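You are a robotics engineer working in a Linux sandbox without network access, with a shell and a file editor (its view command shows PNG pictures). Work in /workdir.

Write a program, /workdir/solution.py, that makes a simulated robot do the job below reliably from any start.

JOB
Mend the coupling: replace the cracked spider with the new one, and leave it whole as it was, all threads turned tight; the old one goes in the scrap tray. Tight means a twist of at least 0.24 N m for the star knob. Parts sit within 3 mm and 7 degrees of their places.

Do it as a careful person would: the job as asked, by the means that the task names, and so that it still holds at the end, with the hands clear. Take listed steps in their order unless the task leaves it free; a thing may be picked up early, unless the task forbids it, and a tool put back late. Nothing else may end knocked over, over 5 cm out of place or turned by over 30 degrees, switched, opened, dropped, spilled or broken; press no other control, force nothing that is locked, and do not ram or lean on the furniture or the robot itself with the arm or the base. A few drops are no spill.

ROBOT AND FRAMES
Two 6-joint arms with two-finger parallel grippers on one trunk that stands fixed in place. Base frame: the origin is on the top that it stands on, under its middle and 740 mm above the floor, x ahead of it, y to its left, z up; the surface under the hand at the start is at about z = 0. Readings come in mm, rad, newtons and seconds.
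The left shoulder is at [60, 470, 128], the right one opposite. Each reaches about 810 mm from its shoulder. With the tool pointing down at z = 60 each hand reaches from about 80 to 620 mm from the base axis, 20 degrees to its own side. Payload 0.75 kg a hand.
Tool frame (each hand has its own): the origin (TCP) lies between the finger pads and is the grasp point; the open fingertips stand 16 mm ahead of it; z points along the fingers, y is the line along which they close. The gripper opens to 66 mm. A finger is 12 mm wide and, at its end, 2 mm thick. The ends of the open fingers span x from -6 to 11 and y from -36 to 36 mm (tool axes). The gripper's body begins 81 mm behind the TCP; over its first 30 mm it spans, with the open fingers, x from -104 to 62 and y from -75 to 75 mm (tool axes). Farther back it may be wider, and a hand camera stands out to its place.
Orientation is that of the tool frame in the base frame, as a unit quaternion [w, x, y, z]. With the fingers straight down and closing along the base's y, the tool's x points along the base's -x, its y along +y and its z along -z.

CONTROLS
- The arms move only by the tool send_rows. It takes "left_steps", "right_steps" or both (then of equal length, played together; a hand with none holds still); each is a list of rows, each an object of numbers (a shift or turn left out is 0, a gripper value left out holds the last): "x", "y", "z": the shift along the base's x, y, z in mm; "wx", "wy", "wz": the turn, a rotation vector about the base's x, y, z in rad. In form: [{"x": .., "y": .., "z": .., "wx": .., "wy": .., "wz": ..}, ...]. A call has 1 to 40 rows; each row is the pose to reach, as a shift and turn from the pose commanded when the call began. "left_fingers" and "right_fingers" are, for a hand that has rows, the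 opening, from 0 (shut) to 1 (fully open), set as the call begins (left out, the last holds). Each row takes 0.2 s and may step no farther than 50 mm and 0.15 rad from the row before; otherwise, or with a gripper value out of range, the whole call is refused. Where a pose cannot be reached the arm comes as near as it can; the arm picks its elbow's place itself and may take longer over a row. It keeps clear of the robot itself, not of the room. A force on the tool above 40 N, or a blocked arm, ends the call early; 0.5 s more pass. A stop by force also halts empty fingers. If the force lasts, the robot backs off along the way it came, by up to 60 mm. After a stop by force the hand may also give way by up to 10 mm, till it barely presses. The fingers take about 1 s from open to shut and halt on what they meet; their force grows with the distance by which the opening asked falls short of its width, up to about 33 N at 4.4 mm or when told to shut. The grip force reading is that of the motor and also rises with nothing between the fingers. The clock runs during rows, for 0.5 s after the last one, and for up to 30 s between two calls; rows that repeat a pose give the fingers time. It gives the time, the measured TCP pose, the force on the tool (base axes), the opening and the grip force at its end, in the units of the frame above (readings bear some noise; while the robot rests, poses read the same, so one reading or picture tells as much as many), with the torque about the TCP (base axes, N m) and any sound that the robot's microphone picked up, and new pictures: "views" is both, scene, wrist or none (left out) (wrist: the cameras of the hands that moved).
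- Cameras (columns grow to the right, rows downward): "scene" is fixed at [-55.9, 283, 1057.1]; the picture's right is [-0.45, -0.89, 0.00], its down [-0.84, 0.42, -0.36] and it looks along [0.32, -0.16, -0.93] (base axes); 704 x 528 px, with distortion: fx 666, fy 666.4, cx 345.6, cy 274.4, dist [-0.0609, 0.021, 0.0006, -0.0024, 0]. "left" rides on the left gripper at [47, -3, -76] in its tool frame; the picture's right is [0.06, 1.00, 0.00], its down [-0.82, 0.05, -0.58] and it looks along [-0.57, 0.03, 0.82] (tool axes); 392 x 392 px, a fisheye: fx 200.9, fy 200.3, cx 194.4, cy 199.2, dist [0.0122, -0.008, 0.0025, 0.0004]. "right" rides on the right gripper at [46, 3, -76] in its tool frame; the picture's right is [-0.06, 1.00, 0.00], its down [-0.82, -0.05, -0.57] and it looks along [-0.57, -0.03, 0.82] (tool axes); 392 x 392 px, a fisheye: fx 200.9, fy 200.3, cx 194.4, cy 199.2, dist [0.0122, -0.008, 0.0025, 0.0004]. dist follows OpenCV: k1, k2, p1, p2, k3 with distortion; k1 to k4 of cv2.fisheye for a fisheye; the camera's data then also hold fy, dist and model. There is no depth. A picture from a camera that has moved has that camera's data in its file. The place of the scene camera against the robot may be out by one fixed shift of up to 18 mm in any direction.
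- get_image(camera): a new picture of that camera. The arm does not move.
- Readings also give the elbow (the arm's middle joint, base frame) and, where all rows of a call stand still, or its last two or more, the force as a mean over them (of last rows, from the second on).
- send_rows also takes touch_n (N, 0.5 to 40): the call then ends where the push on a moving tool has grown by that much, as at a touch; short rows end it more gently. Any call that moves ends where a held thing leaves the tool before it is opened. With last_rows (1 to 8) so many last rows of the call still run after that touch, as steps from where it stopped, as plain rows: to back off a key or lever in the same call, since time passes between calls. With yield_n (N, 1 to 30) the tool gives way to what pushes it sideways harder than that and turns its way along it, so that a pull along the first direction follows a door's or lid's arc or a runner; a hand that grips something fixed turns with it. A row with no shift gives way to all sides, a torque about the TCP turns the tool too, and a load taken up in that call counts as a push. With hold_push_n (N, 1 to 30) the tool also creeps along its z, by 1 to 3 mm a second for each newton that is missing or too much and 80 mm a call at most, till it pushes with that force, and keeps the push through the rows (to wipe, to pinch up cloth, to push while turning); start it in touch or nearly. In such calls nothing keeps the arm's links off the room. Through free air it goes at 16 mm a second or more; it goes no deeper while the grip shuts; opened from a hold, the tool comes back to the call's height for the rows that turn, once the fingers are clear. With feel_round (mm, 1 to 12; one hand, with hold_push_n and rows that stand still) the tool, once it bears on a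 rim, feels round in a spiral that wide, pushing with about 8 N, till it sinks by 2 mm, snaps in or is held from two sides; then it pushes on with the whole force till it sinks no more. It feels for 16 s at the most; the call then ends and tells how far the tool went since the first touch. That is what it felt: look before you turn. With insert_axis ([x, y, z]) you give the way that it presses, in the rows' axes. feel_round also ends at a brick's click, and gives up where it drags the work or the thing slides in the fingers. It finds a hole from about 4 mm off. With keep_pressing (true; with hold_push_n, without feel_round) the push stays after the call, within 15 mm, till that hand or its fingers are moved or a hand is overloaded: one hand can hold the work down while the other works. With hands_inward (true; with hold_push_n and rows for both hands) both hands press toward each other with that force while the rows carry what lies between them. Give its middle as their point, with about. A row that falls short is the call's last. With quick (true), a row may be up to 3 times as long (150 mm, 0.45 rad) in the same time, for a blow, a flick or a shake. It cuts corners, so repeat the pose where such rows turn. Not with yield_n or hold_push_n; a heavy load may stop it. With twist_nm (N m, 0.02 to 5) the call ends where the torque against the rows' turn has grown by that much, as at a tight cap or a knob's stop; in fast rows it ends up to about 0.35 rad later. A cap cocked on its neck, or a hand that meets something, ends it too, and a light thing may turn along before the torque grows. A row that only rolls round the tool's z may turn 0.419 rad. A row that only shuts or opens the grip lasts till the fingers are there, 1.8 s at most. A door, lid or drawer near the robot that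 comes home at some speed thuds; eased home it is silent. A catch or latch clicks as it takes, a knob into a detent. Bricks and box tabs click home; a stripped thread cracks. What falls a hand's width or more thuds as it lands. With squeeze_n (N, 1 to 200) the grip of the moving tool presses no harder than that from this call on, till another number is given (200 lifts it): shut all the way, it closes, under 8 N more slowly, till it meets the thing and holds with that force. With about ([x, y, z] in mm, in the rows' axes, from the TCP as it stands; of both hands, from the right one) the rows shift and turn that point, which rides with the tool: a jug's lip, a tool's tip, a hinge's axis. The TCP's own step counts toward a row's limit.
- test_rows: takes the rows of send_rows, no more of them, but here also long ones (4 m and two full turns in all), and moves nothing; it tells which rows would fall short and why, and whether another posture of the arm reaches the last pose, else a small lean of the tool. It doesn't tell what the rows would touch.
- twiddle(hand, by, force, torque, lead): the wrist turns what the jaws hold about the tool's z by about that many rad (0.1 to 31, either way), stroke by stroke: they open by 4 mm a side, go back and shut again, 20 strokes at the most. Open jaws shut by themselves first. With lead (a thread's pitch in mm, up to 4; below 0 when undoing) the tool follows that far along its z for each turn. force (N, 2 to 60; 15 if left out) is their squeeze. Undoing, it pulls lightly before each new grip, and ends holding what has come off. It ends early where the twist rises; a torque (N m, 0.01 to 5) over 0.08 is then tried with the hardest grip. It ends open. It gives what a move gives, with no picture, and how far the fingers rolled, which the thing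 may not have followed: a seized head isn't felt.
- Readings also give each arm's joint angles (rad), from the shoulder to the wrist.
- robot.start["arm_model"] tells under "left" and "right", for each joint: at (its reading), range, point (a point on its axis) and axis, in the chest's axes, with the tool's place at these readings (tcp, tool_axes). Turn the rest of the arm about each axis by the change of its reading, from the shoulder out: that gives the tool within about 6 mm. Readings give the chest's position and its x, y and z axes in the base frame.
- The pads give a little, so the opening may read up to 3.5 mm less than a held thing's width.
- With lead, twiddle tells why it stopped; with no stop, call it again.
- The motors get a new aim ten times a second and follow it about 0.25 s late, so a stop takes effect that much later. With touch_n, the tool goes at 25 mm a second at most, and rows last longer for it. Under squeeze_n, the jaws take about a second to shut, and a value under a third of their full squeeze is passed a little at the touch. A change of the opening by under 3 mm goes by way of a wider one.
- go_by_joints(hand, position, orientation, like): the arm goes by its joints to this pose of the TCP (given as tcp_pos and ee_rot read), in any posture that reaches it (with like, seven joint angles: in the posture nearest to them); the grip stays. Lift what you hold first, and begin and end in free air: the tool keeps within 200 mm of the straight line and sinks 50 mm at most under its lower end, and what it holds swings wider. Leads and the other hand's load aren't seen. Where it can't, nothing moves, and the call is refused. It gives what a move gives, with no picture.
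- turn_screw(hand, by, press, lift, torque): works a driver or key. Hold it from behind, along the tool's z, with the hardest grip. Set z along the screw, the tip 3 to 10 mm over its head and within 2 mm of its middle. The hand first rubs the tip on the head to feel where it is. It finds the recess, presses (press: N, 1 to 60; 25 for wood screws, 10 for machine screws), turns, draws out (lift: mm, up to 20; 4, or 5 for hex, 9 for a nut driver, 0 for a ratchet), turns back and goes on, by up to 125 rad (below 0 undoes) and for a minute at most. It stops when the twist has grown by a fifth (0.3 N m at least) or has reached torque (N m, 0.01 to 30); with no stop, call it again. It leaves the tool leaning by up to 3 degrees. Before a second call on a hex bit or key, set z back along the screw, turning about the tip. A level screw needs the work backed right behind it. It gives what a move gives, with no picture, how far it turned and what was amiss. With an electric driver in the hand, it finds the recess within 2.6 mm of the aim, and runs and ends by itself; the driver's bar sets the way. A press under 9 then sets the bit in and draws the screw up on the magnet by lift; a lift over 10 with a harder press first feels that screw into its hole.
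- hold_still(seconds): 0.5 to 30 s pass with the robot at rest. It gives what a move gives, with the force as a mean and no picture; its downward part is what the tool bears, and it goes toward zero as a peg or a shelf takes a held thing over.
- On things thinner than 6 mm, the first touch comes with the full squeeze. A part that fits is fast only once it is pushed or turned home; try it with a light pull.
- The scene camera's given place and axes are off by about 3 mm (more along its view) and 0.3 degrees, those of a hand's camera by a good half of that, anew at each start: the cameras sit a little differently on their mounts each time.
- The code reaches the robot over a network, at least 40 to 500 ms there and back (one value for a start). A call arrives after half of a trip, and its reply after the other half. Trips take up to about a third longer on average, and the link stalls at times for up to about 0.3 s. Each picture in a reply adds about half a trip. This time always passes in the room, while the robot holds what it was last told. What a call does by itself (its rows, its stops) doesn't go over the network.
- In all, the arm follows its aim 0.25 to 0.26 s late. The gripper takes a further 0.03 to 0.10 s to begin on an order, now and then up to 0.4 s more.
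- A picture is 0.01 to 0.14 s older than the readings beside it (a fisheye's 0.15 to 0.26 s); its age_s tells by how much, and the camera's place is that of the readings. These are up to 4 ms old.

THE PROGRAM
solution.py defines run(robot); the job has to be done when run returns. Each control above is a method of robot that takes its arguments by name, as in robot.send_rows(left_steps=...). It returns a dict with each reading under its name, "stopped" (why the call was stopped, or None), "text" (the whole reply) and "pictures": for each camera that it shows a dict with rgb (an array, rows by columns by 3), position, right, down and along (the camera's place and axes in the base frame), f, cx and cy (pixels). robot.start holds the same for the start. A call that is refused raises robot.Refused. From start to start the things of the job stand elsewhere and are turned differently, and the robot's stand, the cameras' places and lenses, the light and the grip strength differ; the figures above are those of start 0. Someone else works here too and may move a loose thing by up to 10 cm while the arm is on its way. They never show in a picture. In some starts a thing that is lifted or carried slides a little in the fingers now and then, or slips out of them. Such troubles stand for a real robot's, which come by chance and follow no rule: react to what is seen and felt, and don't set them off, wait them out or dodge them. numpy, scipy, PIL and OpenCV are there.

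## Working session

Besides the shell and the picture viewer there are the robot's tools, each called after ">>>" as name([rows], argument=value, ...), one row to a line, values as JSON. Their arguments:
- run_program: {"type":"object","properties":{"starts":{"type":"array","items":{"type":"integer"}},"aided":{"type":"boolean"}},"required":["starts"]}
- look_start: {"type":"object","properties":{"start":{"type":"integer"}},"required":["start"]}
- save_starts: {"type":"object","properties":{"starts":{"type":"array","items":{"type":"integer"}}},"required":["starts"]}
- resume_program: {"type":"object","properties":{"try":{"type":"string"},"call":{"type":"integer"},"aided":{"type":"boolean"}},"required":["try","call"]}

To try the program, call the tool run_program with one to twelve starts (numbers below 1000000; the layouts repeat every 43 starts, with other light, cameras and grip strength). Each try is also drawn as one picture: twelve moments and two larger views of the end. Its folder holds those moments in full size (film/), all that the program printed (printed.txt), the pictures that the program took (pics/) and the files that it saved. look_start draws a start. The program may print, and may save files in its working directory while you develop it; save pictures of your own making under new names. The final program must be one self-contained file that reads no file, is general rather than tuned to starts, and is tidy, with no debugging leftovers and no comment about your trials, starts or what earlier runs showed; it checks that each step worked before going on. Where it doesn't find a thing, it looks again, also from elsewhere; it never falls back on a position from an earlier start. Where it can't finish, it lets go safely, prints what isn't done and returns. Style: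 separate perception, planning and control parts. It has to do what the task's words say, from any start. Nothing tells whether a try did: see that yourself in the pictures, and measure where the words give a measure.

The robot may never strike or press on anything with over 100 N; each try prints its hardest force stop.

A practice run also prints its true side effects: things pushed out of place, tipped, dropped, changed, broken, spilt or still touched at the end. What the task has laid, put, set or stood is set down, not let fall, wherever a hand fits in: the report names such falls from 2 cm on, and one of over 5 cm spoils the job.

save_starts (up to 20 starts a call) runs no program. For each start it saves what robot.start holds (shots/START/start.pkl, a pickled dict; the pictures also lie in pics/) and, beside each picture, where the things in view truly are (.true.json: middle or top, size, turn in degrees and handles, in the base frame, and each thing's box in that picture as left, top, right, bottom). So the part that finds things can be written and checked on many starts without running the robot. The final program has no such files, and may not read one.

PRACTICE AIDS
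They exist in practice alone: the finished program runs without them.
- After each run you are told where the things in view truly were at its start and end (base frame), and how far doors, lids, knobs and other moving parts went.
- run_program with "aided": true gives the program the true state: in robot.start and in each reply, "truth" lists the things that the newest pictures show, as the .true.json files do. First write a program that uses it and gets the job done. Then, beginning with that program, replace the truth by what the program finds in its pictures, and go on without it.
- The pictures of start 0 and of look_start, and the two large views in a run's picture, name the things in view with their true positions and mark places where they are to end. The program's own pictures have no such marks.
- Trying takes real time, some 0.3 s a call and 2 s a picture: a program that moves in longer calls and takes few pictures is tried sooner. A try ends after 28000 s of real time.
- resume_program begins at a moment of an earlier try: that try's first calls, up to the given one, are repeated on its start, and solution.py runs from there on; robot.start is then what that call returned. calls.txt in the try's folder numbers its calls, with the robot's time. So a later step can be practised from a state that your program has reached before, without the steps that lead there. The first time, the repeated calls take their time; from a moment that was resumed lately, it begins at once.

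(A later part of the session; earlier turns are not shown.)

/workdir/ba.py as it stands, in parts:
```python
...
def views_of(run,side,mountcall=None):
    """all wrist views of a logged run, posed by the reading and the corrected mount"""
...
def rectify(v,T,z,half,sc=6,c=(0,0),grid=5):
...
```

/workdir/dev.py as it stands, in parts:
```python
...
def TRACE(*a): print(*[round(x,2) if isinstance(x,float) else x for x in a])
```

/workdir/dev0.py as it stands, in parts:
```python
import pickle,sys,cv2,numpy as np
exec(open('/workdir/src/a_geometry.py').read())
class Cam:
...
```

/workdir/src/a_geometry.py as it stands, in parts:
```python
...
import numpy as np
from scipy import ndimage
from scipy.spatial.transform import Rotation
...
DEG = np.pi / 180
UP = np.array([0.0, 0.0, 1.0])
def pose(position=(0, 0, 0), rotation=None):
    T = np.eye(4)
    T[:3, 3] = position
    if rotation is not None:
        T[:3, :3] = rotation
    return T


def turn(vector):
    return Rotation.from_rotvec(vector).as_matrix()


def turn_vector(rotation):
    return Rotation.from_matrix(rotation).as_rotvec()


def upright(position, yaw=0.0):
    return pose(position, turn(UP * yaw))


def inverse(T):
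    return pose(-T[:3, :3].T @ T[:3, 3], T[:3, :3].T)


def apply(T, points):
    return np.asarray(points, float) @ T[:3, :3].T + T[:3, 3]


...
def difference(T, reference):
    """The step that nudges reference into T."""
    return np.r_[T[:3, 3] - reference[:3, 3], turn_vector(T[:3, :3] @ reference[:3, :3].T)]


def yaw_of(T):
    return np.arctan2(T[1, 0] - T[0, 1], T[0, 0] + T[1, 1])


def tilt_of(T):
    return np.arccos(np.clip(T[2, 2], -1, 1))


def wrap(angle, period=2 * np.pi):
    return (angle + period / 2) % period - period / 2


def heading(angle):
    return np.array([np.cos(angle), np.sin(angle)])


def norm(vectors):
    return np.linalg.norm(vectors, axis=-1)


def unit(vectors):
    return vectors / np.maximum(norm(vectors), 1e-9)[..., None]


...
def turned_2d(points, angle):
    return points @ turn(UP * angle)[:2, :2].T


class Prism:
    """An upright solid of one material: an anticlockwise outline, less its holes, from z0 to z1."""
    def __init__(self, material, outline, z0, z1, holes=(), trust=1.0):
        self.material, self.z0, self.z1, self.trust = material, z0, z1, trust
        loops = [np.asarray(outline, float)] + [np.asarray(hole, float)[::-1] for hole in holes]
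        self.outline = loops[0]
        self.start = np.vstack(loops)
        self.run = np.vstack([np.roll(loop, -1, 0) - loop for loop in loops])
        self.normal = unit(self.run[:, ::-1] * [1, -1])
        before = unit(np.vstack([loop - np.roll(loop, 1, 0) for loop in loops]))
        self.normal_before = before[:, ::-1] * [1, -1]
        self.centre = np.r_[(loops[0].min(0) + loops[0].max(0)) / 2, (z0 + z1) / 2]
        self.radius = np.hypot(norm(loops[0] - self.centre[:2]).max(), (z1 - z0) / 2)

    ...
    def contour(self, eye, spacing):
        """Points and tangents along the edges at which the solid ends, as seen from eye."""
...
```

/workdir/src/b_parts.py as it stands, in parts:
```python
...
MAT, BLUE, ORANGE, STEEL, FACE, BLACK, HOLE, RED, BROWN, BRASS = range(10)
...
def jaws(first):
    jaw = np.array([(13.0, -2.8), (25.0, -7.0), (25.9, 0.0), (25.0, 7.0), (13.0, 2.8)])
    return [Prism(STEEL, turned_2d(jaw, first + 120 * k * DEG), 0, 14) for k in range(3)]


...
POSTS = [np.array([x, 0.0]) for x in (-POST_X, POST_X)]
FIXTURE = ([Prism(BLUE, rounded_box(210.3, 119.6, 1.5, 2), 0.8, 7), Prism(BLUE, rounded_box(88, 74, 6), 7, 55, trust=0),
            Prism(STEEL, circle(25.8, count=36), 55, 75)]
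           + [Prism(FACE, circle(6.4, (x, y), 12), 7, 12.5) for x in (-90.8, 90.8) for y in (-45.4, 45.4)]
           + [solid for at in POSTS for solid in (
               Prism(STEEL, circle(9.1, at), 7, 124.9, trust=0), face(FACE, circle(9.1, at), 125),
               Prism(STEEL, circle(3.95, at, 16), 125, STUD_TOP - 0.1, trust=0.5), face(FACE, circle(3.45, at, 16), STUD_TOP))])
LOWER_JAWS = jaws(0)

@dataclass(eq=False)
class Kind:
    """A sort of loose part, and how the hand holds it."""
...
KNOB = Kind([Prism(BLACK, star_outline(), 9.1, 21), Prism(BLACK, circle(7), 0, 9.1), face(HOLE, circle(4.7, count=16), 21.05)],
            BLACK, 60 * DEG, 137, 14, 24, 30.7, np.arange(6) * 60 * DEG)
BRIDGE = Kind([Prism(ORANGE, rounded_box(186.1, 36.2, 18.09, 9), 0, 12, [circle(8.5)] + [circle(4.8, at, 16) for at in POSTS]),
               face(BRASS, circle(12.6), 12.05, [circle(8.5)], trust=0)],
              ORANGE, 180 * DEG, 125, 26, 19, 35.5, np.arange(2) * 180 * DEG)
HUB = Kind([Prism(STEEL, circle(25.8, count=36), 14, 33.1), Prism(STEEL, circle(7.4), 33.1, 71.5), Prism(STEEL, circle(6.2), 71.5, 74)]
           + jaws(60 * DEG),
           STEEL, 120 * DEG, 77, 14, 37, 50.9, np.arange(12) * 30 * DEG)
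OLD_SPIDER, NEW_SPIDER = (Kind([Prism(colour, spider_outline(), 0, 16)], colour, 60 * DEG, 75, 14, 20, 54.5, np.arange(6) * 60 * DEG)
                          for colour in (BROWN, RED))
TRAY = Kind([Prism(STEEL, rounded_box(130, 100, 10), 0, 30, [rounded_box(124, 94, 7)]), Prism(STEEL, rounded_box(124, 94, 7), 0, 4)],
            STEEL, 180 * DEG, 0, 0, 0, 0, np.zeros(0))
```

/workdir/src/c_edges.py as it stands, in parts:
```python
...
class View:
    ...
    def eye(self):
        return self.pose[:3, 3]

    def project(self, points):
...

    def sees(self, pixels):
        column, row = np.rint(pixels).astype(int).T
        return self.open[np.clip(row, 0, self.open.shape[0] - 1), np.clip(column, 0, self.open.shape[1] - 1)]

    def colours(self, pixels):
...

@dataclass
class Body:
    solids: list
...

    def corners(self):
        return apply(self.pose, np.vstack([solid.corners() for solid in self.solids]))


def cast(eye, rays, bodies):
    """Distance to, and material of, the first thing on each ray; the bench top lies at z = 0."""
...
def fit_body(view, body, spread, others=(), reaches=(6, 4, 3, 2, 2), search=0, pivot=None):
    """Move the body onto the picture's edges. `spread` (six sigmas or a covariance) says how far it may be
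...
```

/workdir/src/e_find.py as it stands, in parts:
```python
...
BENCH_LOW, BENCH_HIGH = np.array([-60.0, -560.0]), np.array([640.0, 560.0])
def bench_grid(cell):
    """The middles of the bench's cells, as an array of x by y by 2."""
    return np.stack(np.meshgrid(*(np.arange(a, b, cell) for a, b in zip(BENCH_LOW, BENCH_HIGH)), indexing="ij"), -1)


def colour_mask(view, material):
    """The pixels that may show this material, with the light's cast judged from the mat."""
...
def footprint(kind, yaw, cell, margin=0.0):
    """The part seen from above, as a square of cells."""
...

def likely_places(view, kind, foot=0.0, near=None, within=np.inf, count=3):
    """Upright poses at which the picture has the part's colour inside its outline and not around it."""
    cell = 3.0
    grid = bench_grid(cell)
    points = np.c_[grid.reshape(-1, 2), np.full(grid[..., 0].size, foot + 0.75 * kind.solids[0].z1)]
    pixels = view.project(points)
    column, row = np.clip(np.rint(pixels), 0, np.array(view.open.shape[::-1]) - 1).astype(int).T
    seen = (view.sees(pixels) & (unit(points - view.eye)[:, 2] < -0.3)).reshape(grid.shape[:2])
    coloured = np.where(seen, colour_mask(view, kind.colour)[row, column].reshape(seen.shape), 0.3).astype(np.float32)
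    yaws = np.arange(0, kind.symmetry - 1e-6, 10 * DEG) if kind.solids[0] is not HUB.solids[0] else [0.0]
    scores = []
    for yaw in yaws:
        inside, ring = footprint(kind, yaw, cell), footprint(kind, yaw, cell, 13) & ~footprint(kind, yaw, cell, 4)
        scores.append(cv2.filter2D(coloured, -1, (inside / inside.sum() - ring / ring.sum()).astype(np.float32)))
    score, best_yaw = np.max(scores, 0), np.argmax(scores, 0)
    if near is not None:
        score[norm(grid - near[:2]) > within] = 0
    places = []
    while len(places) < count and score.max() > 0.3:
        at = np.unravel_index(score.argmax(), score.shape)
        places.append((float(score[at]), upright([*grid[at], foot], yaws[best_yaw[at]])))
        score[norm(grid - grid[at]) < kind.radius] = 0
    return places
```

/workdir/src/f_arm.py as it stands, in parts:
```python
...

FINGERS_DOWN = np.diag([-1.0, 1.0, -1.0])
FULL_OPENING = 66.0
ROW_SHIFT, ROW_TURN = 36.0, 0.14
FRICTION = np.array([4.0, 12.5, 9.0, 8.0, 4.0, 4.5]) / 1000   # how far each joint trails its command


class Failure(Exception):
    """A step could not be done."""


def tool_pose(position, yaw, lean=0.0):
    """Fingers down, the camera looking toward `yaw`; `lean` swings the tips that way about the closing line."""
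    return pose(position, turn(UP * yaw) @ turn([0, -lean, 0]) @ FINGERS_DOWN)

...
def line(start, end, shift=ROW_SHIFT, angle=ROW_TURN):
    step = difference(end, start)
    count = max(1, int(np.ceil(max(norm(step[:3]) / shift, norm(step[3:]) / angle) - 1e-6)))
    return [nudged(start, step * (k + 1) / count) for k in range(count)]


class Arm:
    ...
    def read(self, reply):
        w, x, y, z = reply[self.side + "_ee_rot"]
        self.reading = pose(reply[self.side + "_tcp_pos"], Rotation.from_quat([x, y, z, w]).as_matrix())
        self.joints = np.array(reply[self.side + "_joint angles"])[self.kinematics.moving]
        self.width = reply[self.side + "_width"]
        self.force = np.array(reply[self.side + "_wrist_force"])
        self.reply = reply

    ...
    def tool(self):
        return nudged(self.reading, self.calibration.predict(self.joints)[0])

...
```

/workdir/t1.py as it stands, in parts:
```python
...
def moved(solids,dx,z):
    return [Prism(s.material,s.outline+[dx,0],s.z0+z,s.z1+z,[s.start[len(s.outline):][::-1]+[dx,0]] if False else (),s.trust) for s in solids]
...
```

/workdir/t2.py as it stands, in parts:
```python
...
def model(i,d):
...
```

View /workdir/v/m1.png

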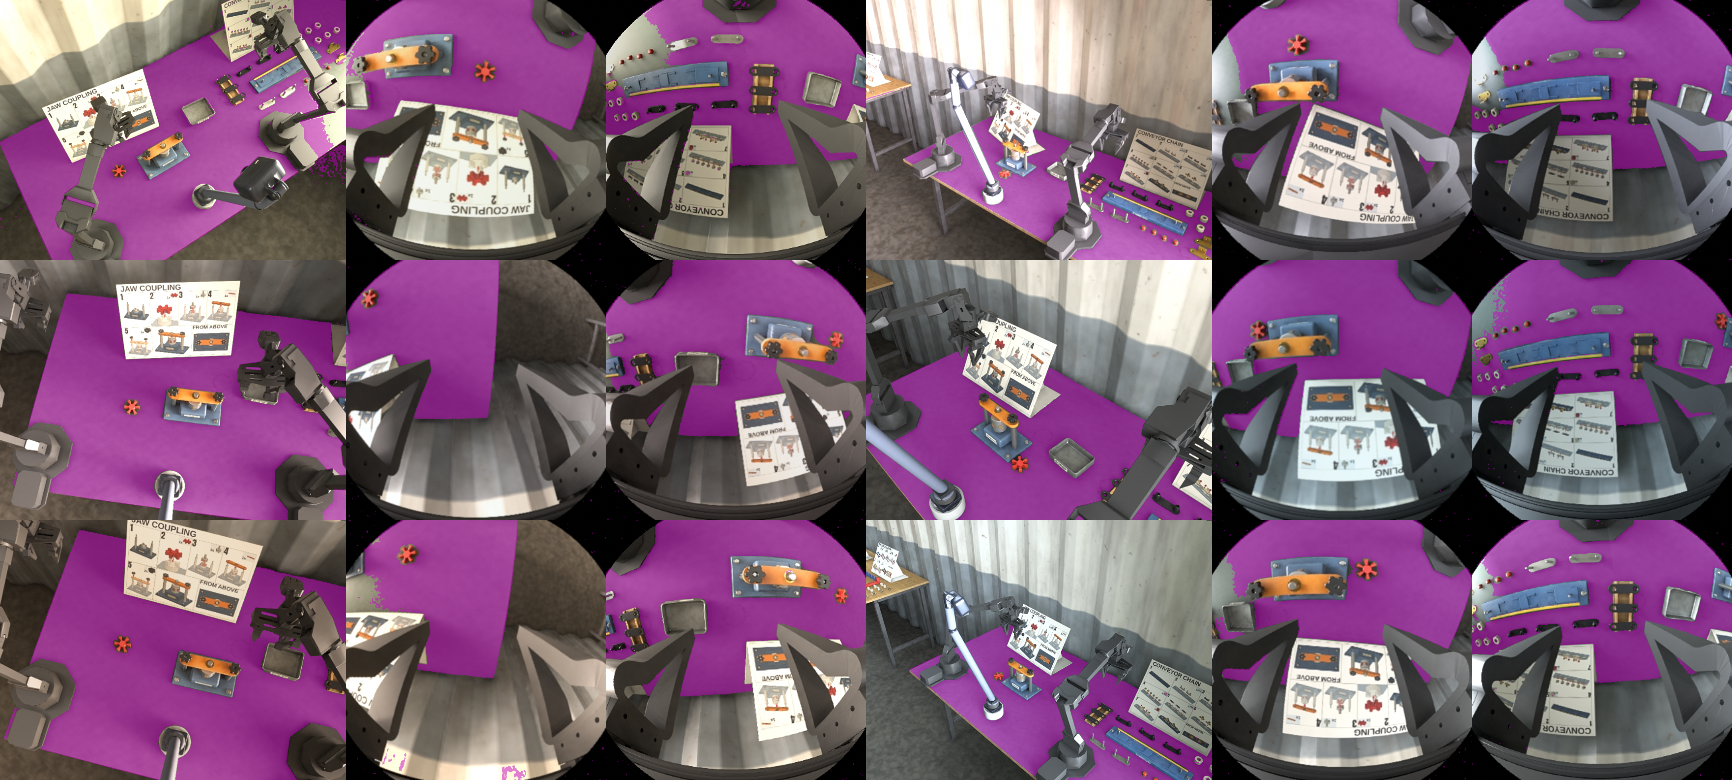

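```bash
cd /workdir
git init -q 2>/dev/null; printf 'runs\nshots\nv\npics\nstart0\n*.pkl\n__pycache__\n' > .gitignore; git add -A >/dev/null 2>&1; git commit -qm ctx2 2>/dev/null; mv src/f_arm.py old_f_arm.py
python3 - <<'EOF'
s=open('src/a_geometry.py').read()
s=s.replace('''def wrap(angle''','''def levelled(T, z):
    return upright([T[0, 3], T[1, 3], z], yaw_of(T))


def wrap(angle''')
s=s.replace('''    def corners(self):
''','''    def moved(self, T):
        """This solid at an upright pose."""
        outline, *holes = (turned_2d(loop, yaw_of(T)) + T[:2, 3] for loop in (self.outline, *self.holes))
        return Prism(self.material, outline, self.z0 + T[2, 3], self.z1 + T[2, 3], holes, self.trust)

    def corners(self):
''')
s=s.replace("        self.outline = loops[0]\n","        self.outline, self.holes = loops[0], holes\n")
s+='''

FINGERS_DOWN = np.diag([-1.0, 1.0, -1.0])


def tool_pose(position, yaw, lean=0.0):
    """Fingers down, the camera looking toward `yaw`; `lean` swings the tips that way about the closing line."""
    return pose(position, turn(UP * yaw) @ turn([0, -lean, 0]) @ FINGERS_DOWN)


def tool_yaw(T):
    return np.arctan2(-T[0, 1], T[1, 1])
'''
open('src/a_geometry.py','w').write(s)
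s=open('src/c_edges.py').read()
s=s.replace('''@dataclass
class Body:''','''@dataclass(eq=False)
class Body:''')
open('src/c_edges.py','w').write(s)
EOF
cat > src/f_bench.py <<'EOF'


# ======================================================================================
# Perception, part 4: what is known of the bench, and where the hands truly are.
# ======================================================================================

SEATED, LOOSE, HELD, LOST = "seated", "loose", "held", "lost"
CELL, LEVEL, CEILING = 4.0, 10.0, 300.0


class Part(Body):
    def __init__(self, name, kind, part_pose=None, state=LOST):
        super().__init__(kind.solids, np.eye(4) if part_pose is None else part_pose)
        self.name, self.kind, self.state = name, kind, state

    @property
    def position(self):
        return self.pose[:3, 3]

    def seen_at(self, T):
        """Take up a measured pose, as the one of its like turns that is nearest to the last."""
        extra = yaw_of(T) - yaw_of(self.pose)
        self.pose = T @ upright((0, 0, 0), wrap(extra, self.kind.symmetry) - extra)


class Calibration:
    """Learns, from sights of the fixture, how far one arm's tool truly is from where it is read."""

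    SPREAD = np.r_[[1.3 * DEG] * 6, [0.5 * DEG] * 12, 6, 6, 2, 1, 1, 1]
    LOCAL = np.array([0.6, 0.6, 0.8, 0.12 * DEG, 0.12 * DEG, 0.12 * DEG])
    NOISE = np.array([0.1, 0.1, 0.2, 0.05 * DEG, 0.05 * DEG, 0.05 * DEG])
    NEAR = np.array([0.2, 0.25, 0.3, 0.3, 0.4, 0.7, 12.0])   # in each joint's angle, and in sights gone by

    def __init__(self, kinematics):
        self.kinematics, self.sights = kinematics, 0
        self.places, self.features = np.zeros((0, 7)), np.zeros((0, len(self.SPREAD)))
        self.errors, self.noises, self.gain = np.zeros(0), [], np.zeros((0, 0))

    def _features(self, joints):
        T, J = self.kinematics.forward(joints)
        shifts = np.vstack([np.c_[np.eye(3), T[:3, :3]], np.zeros((3, 6))])
        return np.c_[J, J * np.sin(joints), J * np.cos(joints), shifts] * self.SPREAD

    def _link(self, places, features):
        apart = (places[:, None] - self.places) / self.NEAR
        nearness = np.exp(-0.5 * np.sum(apart[..., :6] ** 2, -1) - np.abs(apart[..., 6]))
        return features @ self.features.T + np.kron(nearness, np.diag(self.LOCAL ** 2))

    def add(self, joints, error, information):
        self.sights += 1
        noise = 4 * np.linalg.inv(information + np.diag(1 / np.square([30, 30, 30, 0.3, 0.3, 0.3])))
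        self.noises = self.noises[-49:] + [noise + np.diag(self.NOISE ** 2)]
        self.places = np.vstack([self.places[-49:], np.r_[joints, self.sights]])
        self.features = np.vstack([self.features[-49 * 6:], self._features(joints)])
        self.errors = np.r_[self.errors[-49 * 6:], error]
        self.gain = np.linalg.inv(self._link(self.places, self.features) + linalg.block_diag(*self.noises))

    def predict(self, joints):
        """The tool's expected error, as a nudge, and the covariance of that."""
        features = self._features(joints)
        link = self._link(np.r_[joints, self.sights][None], features)
        weights = link @ self.gain
        return weights @ self.errors, features @ features.T + np.diag(self.LOCAL ** 2) - weights @ link.T


class Ground:
    """For each cell of the bench, a height above which pictures have shown it to be empty."""

    def __init__(self):
        self.grid = bench_grid(CELL)
        self.height = np.full(self.grid.shape[:2], CEILING)

    def carve(self, view):
        mat = cv2.erode(colour_mask(view, MAT).astype(np.uint8), np.ones((3, 3), np.uint8)).astype(bool) & view.open
        for z in (0.0, 20.0, 40.0, 70.0, 110.0, 160.0):
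            cells = np.nonzero(self.height > z)
            points = np.c_[self.grid[cells], np.full(len(cells[0]), z)]
            empty = view.picks(mat, view.project(points)) & (unit(points - view.eye)[:, 2] < -0.45)
            self.height[cells] = np.where(empty, z, self.height[cells])

    def block(self, points, height=50.0):
        for point in points:
            near = norm(self.grid - point[:2]) < 15
            self.height[near] = np.maximum(self.height[near], height)


def assembly():
    """The solids of the whole coupling as it stands mended."""
    places = [(BRIDGE, (0, 0)), (HUB, (0, 0))] + [(KNOB, at) for at in POSTS]
    return FIXTURE + [solid.moved(upright([*at, kind.seat_height])) for kind, at in places
                      for solid in kind.solids if solid.z1 > 14 or kind is not HUB]


def sight_fixture(views):
    """The fixture's pose, from all the views that show its bridge, or None."""
    found = []
    for view in views:
        for _, place in likely_places(view, BRIDGE, BRIDGE.seat_height, count=2):
            fit = fit_body(view, Body(assembly(), levelled(place, 0)), [25, 25, 12, 0.04, 0.04, 0.15],
                           reaches=(10, 8, 6, 4, 3, 2, 2), search=12)
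            TRACE('fixture', fit.count, fit.support, fit.pose[:3, 3], yaw_of(fit.pose) / DEG)
            if fit.count > 100 and fit.support > 0.5:
                found.append(fit.pose)
    if not found:
        return None
    yaw = np.angle(sum(np.exp(2j * yaw_of(T)) for T in found)) / 2
    return upright([*np.median([T[:2, 3] for T in found], 0), 0], yaw % np.pi - np.pi)


class Bench:
    """The fixture, the parts and the free ground. The fixture's pose, once sighted, defines the frame."""

    def __init__(self, fixture_pose):
        self.fixture, self.jaws, self.ground = Body(FIXTURE, fixture_pose), None, Ground()
        self.landmark = Body(assembly(), fixture_pose)
        self.knobs = [Part(f"{side} star knob", KNOB, self.seat(KNOB, at), SEATED) for side, at in zip(("left", "right"), POSTS)]
        self.bridge, self.hub, self.old_spider = (Part(name, kind, self.seat(kind), SEATED) for name, kind in (
            ("bridge", BRIDGE), ("upper hub", HUB), ("cracked spider", OLD_SPIDER)))
        self.new_spider, self.tray = Part("new spider", NEW_SPIDER), Part("scrap tray", TRAY)
        self.parts = [*self.knobs, self.bridge, self.hub, self.old_spider, self.new_spider, self.tray]

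    def seat(self, kind, at=(0, 0)):
        base = self.jaws.pose if self.jaws and kind in (HUB, NEW_SPIDER) else self.fixture.pose
        return upright([*apply(self.fixture.pose, [*at, 0])[:2], kind.seat_height], yaw_of(base))

    def bodies(self, but=()):
        known = [self.fixture] + [self.jaws] * bool(self.jaws) + [part for part in self.parts if part.state != LOST]
        return [body for body in known if body not in but]

    def register(self, view, pivot, covariance):
        """Fit the fixture in a view whose pose is uncertain. Returns the move that puts the view right, and
        the fit, or None where too little of the fixture shows."""
        whole = all(knob.state == SEATED for knob in self.knobs) and self.jaws is None
        solids = self.landmark.solids if whole else FIXTURE + (
            [solid.moved(inverse(self.fixture.pose) @ self.jaws.pose) for solid in LOWER_JAWS] if self.jaws else [])
        others = [part for part in self.parts if part.state != LOST and not (whole and part.state == SEATED)]
        unsure = np.sqrt(np.trace(covariance[:3, :3]) + 200 ** 2 * np.trace(covariance[3:, 3:]))
        options = dict(search=min(3 * unsure, 24), reaches=(8, 6, 4, 3, 2, 2)) if unsure > 3.5 else dict(reaches=(4, 3, 2, 2))
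        fit = fit_body(view, Body(solids, self.fixture.pose), 4 * covariance, others, pivot=pivot, **options)
        TRACE('register', fit.count, fit.support, unsure, difference(self.fixture.pose @ inverse(fit.pose) @ pose(pivot), pose(pivot)) / [1, 1, 1, DEG, DEG, DEG])
        if fit.count < 60 or fit.support < 0.45:
            return None
        return self.fixture.pose @ inverse(fit.pose), fit

    def match(self, view, part, guess, spread, search=0):
        reaches = (6, 4, 3, 2, 2) if search else (4, 3, 2, 2)
        fit = fit_body(view, Body(part.solids, guess), spread, self.bodies([part]), reaches, search)
        TRACE('match', part.name, fit.count, fit.support, fit.pose[:3, 3], yaw_of(fit.pose) / DEG, tilt_of(fit.pose) / DEG)
        return fit if fit.count >= 20 and fit.support >= 0.5 else None

    def track(self, view, part):
        """Measure a part that should be about where it was last seen."""
        fit = self.match(view, part, part.pose, [6, 6, 2, DEG, DEG, 10 * DEG], search=8)
        if fit:
            part.seen_at(fit.pose)
        return fit is not None

    def search(self, views, part):
        """Look for a loose part anywhere on the bench."""
        taken = [other for other in self.parts if other is not part and other.state in (SEATED, LOOSE) and other.kind is part.kind]
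        best = None
        for view in views:
            for score, place in likely_places(view, part.kind):
                if score > 0.45 and all(norm(place[:2, 3] - other.position[:2]) > 25 for other in taken):
                    fit = self.match(view, part, place, [8, 8, 3, DEG, DEG, 15 * DEG], search=6)
                    if fit and (best is None or score * fit.support * fit.count ** 0.3 > best[0]):
                        best = score * fit.support * fit.count ** 0.3, fit.pose
        if best:
            part.seen_at(best[1])
            part.state = LOOSE
        return best is not None

    def sight_jaws(self, view):
        """Find how the bare lower hub is turned."""
        lower = self.seat(NEW_SPIDER)
        fits = [fit_body(view, Body(LOWER_JAWS + [FIXTURE[2].moved(upright((0, 0, -NEW_SPIDER.seat_height)))], lower @ upright((0, 0, 0), yaw)),
                         [0.3, 0.3, 0.3, 0.003, 0.003, 0.15], [Body(FIXTURE[:2], self.fixture.pose)], (3, 2, 2)) for yaw in np.arange(8) * 15 * DEG]
        TRACE('jaws', [(fit.count, round(fit.support, 2), round((yaw_of(fit.pose) - yaw_of(lower)) / DEG, 1)) for fit in fits])
        best = max(fits, key=lambda fit: fit.support)
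        return wrap(yaw_of(best.pose) - yaw_of(lower), 120 * DEG), best.support

    def unexpected(self, view, body):
        """Points under a body's outline at which the view shows something other than the bare mat."""
        kind, T = body.kind, body.pose
        cells = np.argwhere(footprint(kind, yaw_of(T), CELL, 8))
        points = np.c_[(cells - int((kind.radius + 14) / CELL)) * CELL + T[:2, 3], np.zeros(len(cells))]
        pixels = view.project(points)
        bare = view.sees(pixels) & (cast(view.eye, unit(points - view.eye), self.bodies())[1] == MAT)
        odd = bare & ~view.picks(cv2.dilate(colour_mask(view, MAT).astype(np.uint8), np.ones((7, 7), np.uint8)) > 0, pixels)
        return points[odd] if odd.sum() > 8 else points[:0]
EOF
cat > src/g_plan.py <<'EOF'


# ======================================================================================
# Planning: reach, clearance, grips, places to set things down and the ways between them.
# ======================================================================================

FULL_OPENING = 66.0
ROLL_LIMIT = 160 * DEG
HOVER = 45.0


class Failure(Exception):
    """A step could not be done."""


class Kinematics:
    def __init__(self, model, chest):
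        moving = [k for k, axis in enumerate(model["axis"]) if norm(np.array(axis)) > 0.5]
        self.moving, self.rest = moving, np.array(model["at"])[moving]
        self.points = apply(chest, np.array(model["point"])[moving])
        self.axes = unit(np.array(model["axis"])[moving]) @ chest[:3, :3].T
        self.tool = chest @ pose(model["tcp"], Rotation.from_matrix(np.array(model["tool_axes"]).T).as_matrix())
        self.shoulder, elbow, wrist = self.points[[1, 2, 4]]
        self.span = norm(elbow - self.shoulder) + norm(wrist - elbow)
        self.hand_length = norm(self.tool[:3, 3] - wrist)

    def forward(self, joints):
        """The tool's pose and the Jacobian of its nudge."""
        T, points, axes = np.eye(4), [], []
        for point, axis, rotation in zip(self.points, self.axes, turn(self.axes * (joints - self.rest)[:, None])):
            points.append(apply(T, point))
            axes.append(T[:3, :3] @ axis)
            T = T @ pose(point - rotation @ point, rotation)
        T = T @ self.tool
        return T, np.vstack([np.cross(axes, T[:3, 3] - np.array(points)).T, np.array(axes).T])

    def solve(self, T, joints):
        """The joint angles for a pose, in the posture that `joints` is in."""
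        joints, scale = joints.copy(), np.array([1, 1, 1, 200, 200, 200])
        for _ in range(40):
            now, J = self.forward(joints)
            miss, J = difference(T, now) * scale, J * scale[:, None]
            step = np.linalg.solve(J.T @ J + 4 * np.eye(6), J.T @ miss)
            joints += step * min(1, 0.4 / max(np.abs(step).max(), 1e-9))
            if norm(miss) < 0.02:
                break
        return wrap(joints)

    def azimuth(self, position):
        return np.arctan2(position[..., 1] - self.shoulder[1], position[..., 0] - self.shoulder[0])

    def roll(self, T):
        """The wrist's turn from its middle position."""
        return wrap(np.arctan2(-T[..., 0, 1], T[..., 1, 1]) - self.azimuth(T[..., :3, 3]))

    def spare_reach(self, T, rise=0.0):
        """How much farther the arm could stretch, or fold, at this pose raised by `rise`."""
        arm = T[..., :3, 3] + UP * rise - self.hand_length * T[..., :3, 2] - self.shoulder
        return np.minimum(self.span - norm(arm), norm(arm[..., :2]) - 170)


def hand_points(opening):
    """Points, in the tool frame, on the lower surfaces of the fingers and of the gripper's body."""
    sections = [(16, -2.5, 7.5, 2), (0, -8, 11, 9), (-15, -13, 15, 16), (-31, -19, 20, 23), (-52, -29, 30, 30)]
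    fingers = [(x, sign * (opening / 2 + y), z) for z, back, front, thick in sections
               for x in (back, front) for y in (0, thick) for sign in (-1, 1)]
    body = itertools.product(np.linspace(-104, 62, 10), np.linspace(-75, 75, 9), [-81])
    return np.array([*fingers, *body])


def underside(kind):
    """Points, in the part's frame, that outline it from below."""
    return np.vstack([np.c_[solid.contour(UP * -1e4, 8.0)[0][:, :2], np.full(len(solid.contour(UP * -1e4, 8.0)[0]), solid.z0)]
                      for solid in kind.solids if solid.z0 < 15])


def spread_out(poses, points):
    """The points, given in a frame, at each of that frame's poses."""
    return np.einsum("...ij,nj->...ni", poses[..., :3, :3], points) + poses[..., None, :3, 3]


def grip_on(kind, yaw=0.0):
    """The tool's pose in the frame of a part that it holds squarely."""
    return tool_pose((0, 0, kind.grip_height), yaw)


def squared(part):
    """The part's pose without its tilt, about its middle."""
    half = part.kind.solids[0].z1 / 2
    return upright(apply(part.pose, UP * half) - UP * half, yaw_of(part.pose))


class Obstacles:
    """The heights of everything on the bench, but for some parts."""

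    def __init__(self, bench, but=()):
        self.height = bench.ground.height.astype(np.float32)
        known = [body for body in bench.bodies() if getattr(body, "state", SEATED) != HELD]
        for body in known:
            self.height[ndimage.binary_dilation(self._cover([cv2.convexHull(body.corners()[:, :2].astype(np.float32))[:, 0]]), iterations=3)] = 0
        self.height[~ndimage.binary_opening(self.height > 0, np.ones((2, 2)))] = 0
        for body, solid in ((body, solid) for body in known if body not in but for solid in body.solids):
            corners = apply(body.pose, solid.corners())
            loops = [apply(body.pose, np.c_[loop, np.full(len(loop), solid.z1)])[:, :2] for loop in (solid.outline, *solid.holes)]
            if tilt_of(body.pose) > 20 * DEG:
                loops = [cv2.convexHull(corners[:, :2].astype(np.float32))[:, 0]]
            self.height = np.maximum(self.height, self._cover(loops) * corners[:, 2].max())
        self.distance = np.array([cv2.distanceTransform((self.height <= max(z - 3, 0)).astype(np.uint8), cv2.DIST_L2, 5)
                                  for z in np.arange(0, CEILING + 2 * LEVEL, LEVEL)]).clip(0, 50) * CELL

    def _cover(self, loops):
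        loops = [np.rint((loop - BENCH_LOW)[:, ::-1] / CELL * 16).astype(np.int32) for loop in loops]
        return cv2.fillPoly(np.zeros(self.height.shape, np.uint8), loops, 1, shift=4) > 0

    def _cells(self, points):
        cells = np.clip(np.rint((points[..., :2] - BENCH_LOW) / CELL).astype(int), 0, np.array(self.height.shape) - 1)
        return cells[..., 0], cells[..., 1]

    def clearance(self, poses, points):
        """At each pose, the least level distance from any of the points to something as high as it."""
        points = spread_out(poses, points)
        level = np.clip(points[..., 2] // LEVEL, 0, len(self.distance) - 1).astype(int)
        return self.distance[(level, *self._cells(points))].min(-1)

    def rise_needed(self, poses, points, margin):
        """How far each pose must be raised for the points to pass over everything within the margin."""
        size = 2 * int(margin / CELL) + 1
        height = cv2.dilate(self.height.astype(np.float32), cv2.getStructuringElement(cv2.MORPH_ELLIPSE, (size, size)))
        points = spread_out(poses, points)
        return (height[self._cells(points)] + margin - points[..., 2]).max(-1)


def grip_costs(kinematics, obstacles, tools, opening):
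    """How awkward each of these poses is for the open hand; inf where it cannot be taken."""
    clearance, spare, roll = obstacles.clearance(tools, hand_points(opening)), kinematics.spare_reach(tools, HOVER + 15), kinematics.roll(tools)
    cost = 6 * np.exp(-clearance / 7) + 2 * np.exp(-np.maximum(spare, 0) / 20) + 0.15 * roll ** 2
    return np.where((clearance > 0) & (spare > 3) & (np.abs(roll) < ROLL_LIMIT), cost, np.inf)


def plan_grip(kinematics, obstacles, part, yaws):
    """The best of these grips on a part that stands on the bench: its cost and its yaw on the part."""
    tools = np.array([squared(part) @ grip_on(part.kind, yaw) for yaw in yaws])
    costs = grip_costs(kinematics, obstacles, tools, open_for(part.kind))
    return costs.min(), yaws[costs.argmin()]


def open_for(kind):
    return min(kind.grip_width + 20, FULL_OPENING)


def plan_spot(bench, part, grip, giver, taker, other):
    """A free place at which the arm `giver`, holding the part by `grip`, can set it down and `taker` can pick
    it up again. Ground that the `other` arm reaches too is kept free for handing things over."""
    kind, obstacles = part.kind, Obstacles(bench, [part])
    spots = np.array([pose([*xy, 0]) for xy in bench_grid(14.0).reshape(-1, 2)])
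    spots = spots[obstacles.clearance(spots, np.zeros((1, 3))) > min(kind.radius, 28) + 8]
    above = spots @ grip_on(kind)
    spots = spots[(giver.spare_reach(above, HOVER + 15) > 3) & (taker.spare_reach(above, HOVER + 15) > 3)]
    poses = (spots[:, None] @ np.array([upright((0, 0, 0), yaw) for yaw in np.arange(12) * 30 * DEG])).reshape(-1, 4, 4)
    if len(poses) == 0:
        return None
    room = obstacles.clearance(poses, underside(kind))
    tools = poses @ inverse(grip)
    cost = grip_costs(giver, obstacles, tools, open_for(kind)) + np.where(room > 8, 8 * np.exp(-room / 16), np.inf)
    cost += norm(poses[:, :2, 3] - bench.fixture.pose[:2, 3]) / 200
    if taker is giver:
        cost += 1.5 * np.clip(other.spare_reach(tools, HOVER) / 60 + 1, 0, 1)
    else:
        cost += np.min([grip_costs(taker, obstacles, poses @ grip_on(kind, yaw), open_for(kind)) for yaw in kind.grip_yaws], 0)
    TRACE('spot', part.name, cost.min(), poses[cost.argmin(), :2, 3], room[cost.argmin()], giver.roll(tools[cost.argmin()]) / DEG)
    return poses[cost.argmin()] if np.isfinite(cost.min()) else None


def plan_route(kinematics, obstacles, start, goal, points, margin=14.0):
    """Poses from start to goal that keep the points clear of everything, and are no higher than they must be."""
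    first, last = start[:3, 3], goal[:3, 3]
    rolls = kinematics.roll(start), kinematics.roll(goal)
    leans = [turn_vector(tool_pose(first, tool_yaw(T))[:3, :3].T @ T[:3, :3]) for T in (start, goal)]
    detours = [np.r_[heading(angle) * length, 0] for length in (60, 130) for angle in np.arange(8) * 45 * DEG]
    best = np.inf, None
    for via in (first + last) / 2 + np.array([np.zeros(3), *detours * int(norm(last - first) > 60)]):
        length = norm(via - first) + norm(last - via)
        swing = abs(rolls[1] - rolls[0]) + abs(wrap(kinematics.azimuth(last) - kinematics.azimuth(first)))
        shares = np.linspace(0, 1, 2 + int(max(length / 20, swing / 0.12)))
        places = np.array([np.interp(shares, (0, 0.5, 1), column) for column in zip(first, via, last)]).T
        poses = np.array([tool_pose(place, kinematics.azimuth(place) + np.interp(share, (0, 1), rolls))
                          @ pose(rotation=turn(leans[0] * (1 - share) + leans[1] * share)) for place, share in zip(places, shares)])
        needed = ndimage.maximum_filter1d(places[:, 2] + np.maximum(obstacles.rise_needed(poses, points, margin), 0), 2)
        needed = np.minimum(np.maximum.accumulate(needed), np.maximum.accumulate(needed[::-1])[::-1])
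        heights = np.arange(0, 340, 2.0)
        reachable = np.array([kinematics.spare_reach(poses, z - places[:, 2:]) > 2 for z in heights[:0]] or [])
        wrists = places - kinematics.hand_length * poses[:, :3, 2] - kinematics.shoulder
        highest = places[:, 2] - wrists[:, 2] + np.sqrt(np.maximum((kinematics.span - 3) ** 2 - norm(wrists[:, :2]) ** 2, 0))
        poses[:, 2, 3] = np.minimum(needed, np.maximum(highest, places[:, 2]))
        short = np.maximum(needed - poses[:, 2, 3], 0).mean() + np.maximum(-kinematics.spare_reach(poses), 0).max()
        cost = length + 1.5 * poses[:, 2, 3].max() + 200 * short
        if cost < best[0]:
            best = cost, poses, short
    TRACE('route', first, last, len(best[1]), best[1][:, 2, 3].max(), best[2])
    return [*best[1], goal]
EOF
python3 - <<'EOF'
s=open('/workdir/src/g_plan.py').read()
s=s.replace('''        heights = np.arange(0, 340, 2.0)
        reachable = np.array([kinematics.spare_reach(poses, z - places[:, 2:]) > 2 for z in heights[:0]] or [])
''','')
s=s.replace('''    return np.vstack([np.c_[solid.contour(UP * -1e4, 8.0)[0][:, :2], np.full(len(solid.contour(UP * -1e4, 8.0)[0]), solid.z0)]
                      for solid in kind.solids if solid.z0 < 15])
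''','''    return np.vstack([solid.contour(UP * -1e4, 8.0)[0] for solid in kind.solids if solid.z0 < 15])
''')
open('/workdir/src/g_plan.py','w').write(s)
s=open('/workdir/src/a_geometry.py').read()
s=s.replace("from scipy import ndimage","from scipy import linalg, ndimage")
open('/workdir/src/a_geometry.py','w').write(s)
s=open('/workdir/src/c_edges.py').read()
s=s.replace('''    def sees(self, pixels):
        column, row = np.rint(pixels).astype(int).T
        return self.open[np.clip(row, 0, self.open.shape[0] - 1), np.clip(column, 0, self.open.shape[1] - 1)]
''','''    def picks(self, mask, pixels):
        column, row = np.clip(np.rint(pixels), 0, np.array(mask.shape[::-1]) - 1).astype(int).T
        return mask[row, column]

    def sees(self, pixels):
        return self.picks(self.open, pixels)
''')
open('/workdir/src/c_edges.py','w').write(s)
s=open('/workdir/src/e_find.py').read()
s=s.replace('''    column, row = np.clip(np.rint(pixels), 0, np.array(view.open.shape[::-1]) - 1).astype(int).T
''','').replace("colour_mask(view, kind.colour)[row, column].reshape(seen.shape)","view.picks(colour_mask(view, kind.colour), pixels).reshape(seen.shape)")
s=s.replace("if kind.solids[0] is not HUB.solids[0] else","if kind is not HUB else").replace(", near=None, within=np.inf","").replace('''    if near is not None:
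        score[norm(grid - near[:2]) > within] = 0
''','')
open('/workdir/src/e_find.py','w').write(s)
EOF
```

```text
(no output)
```

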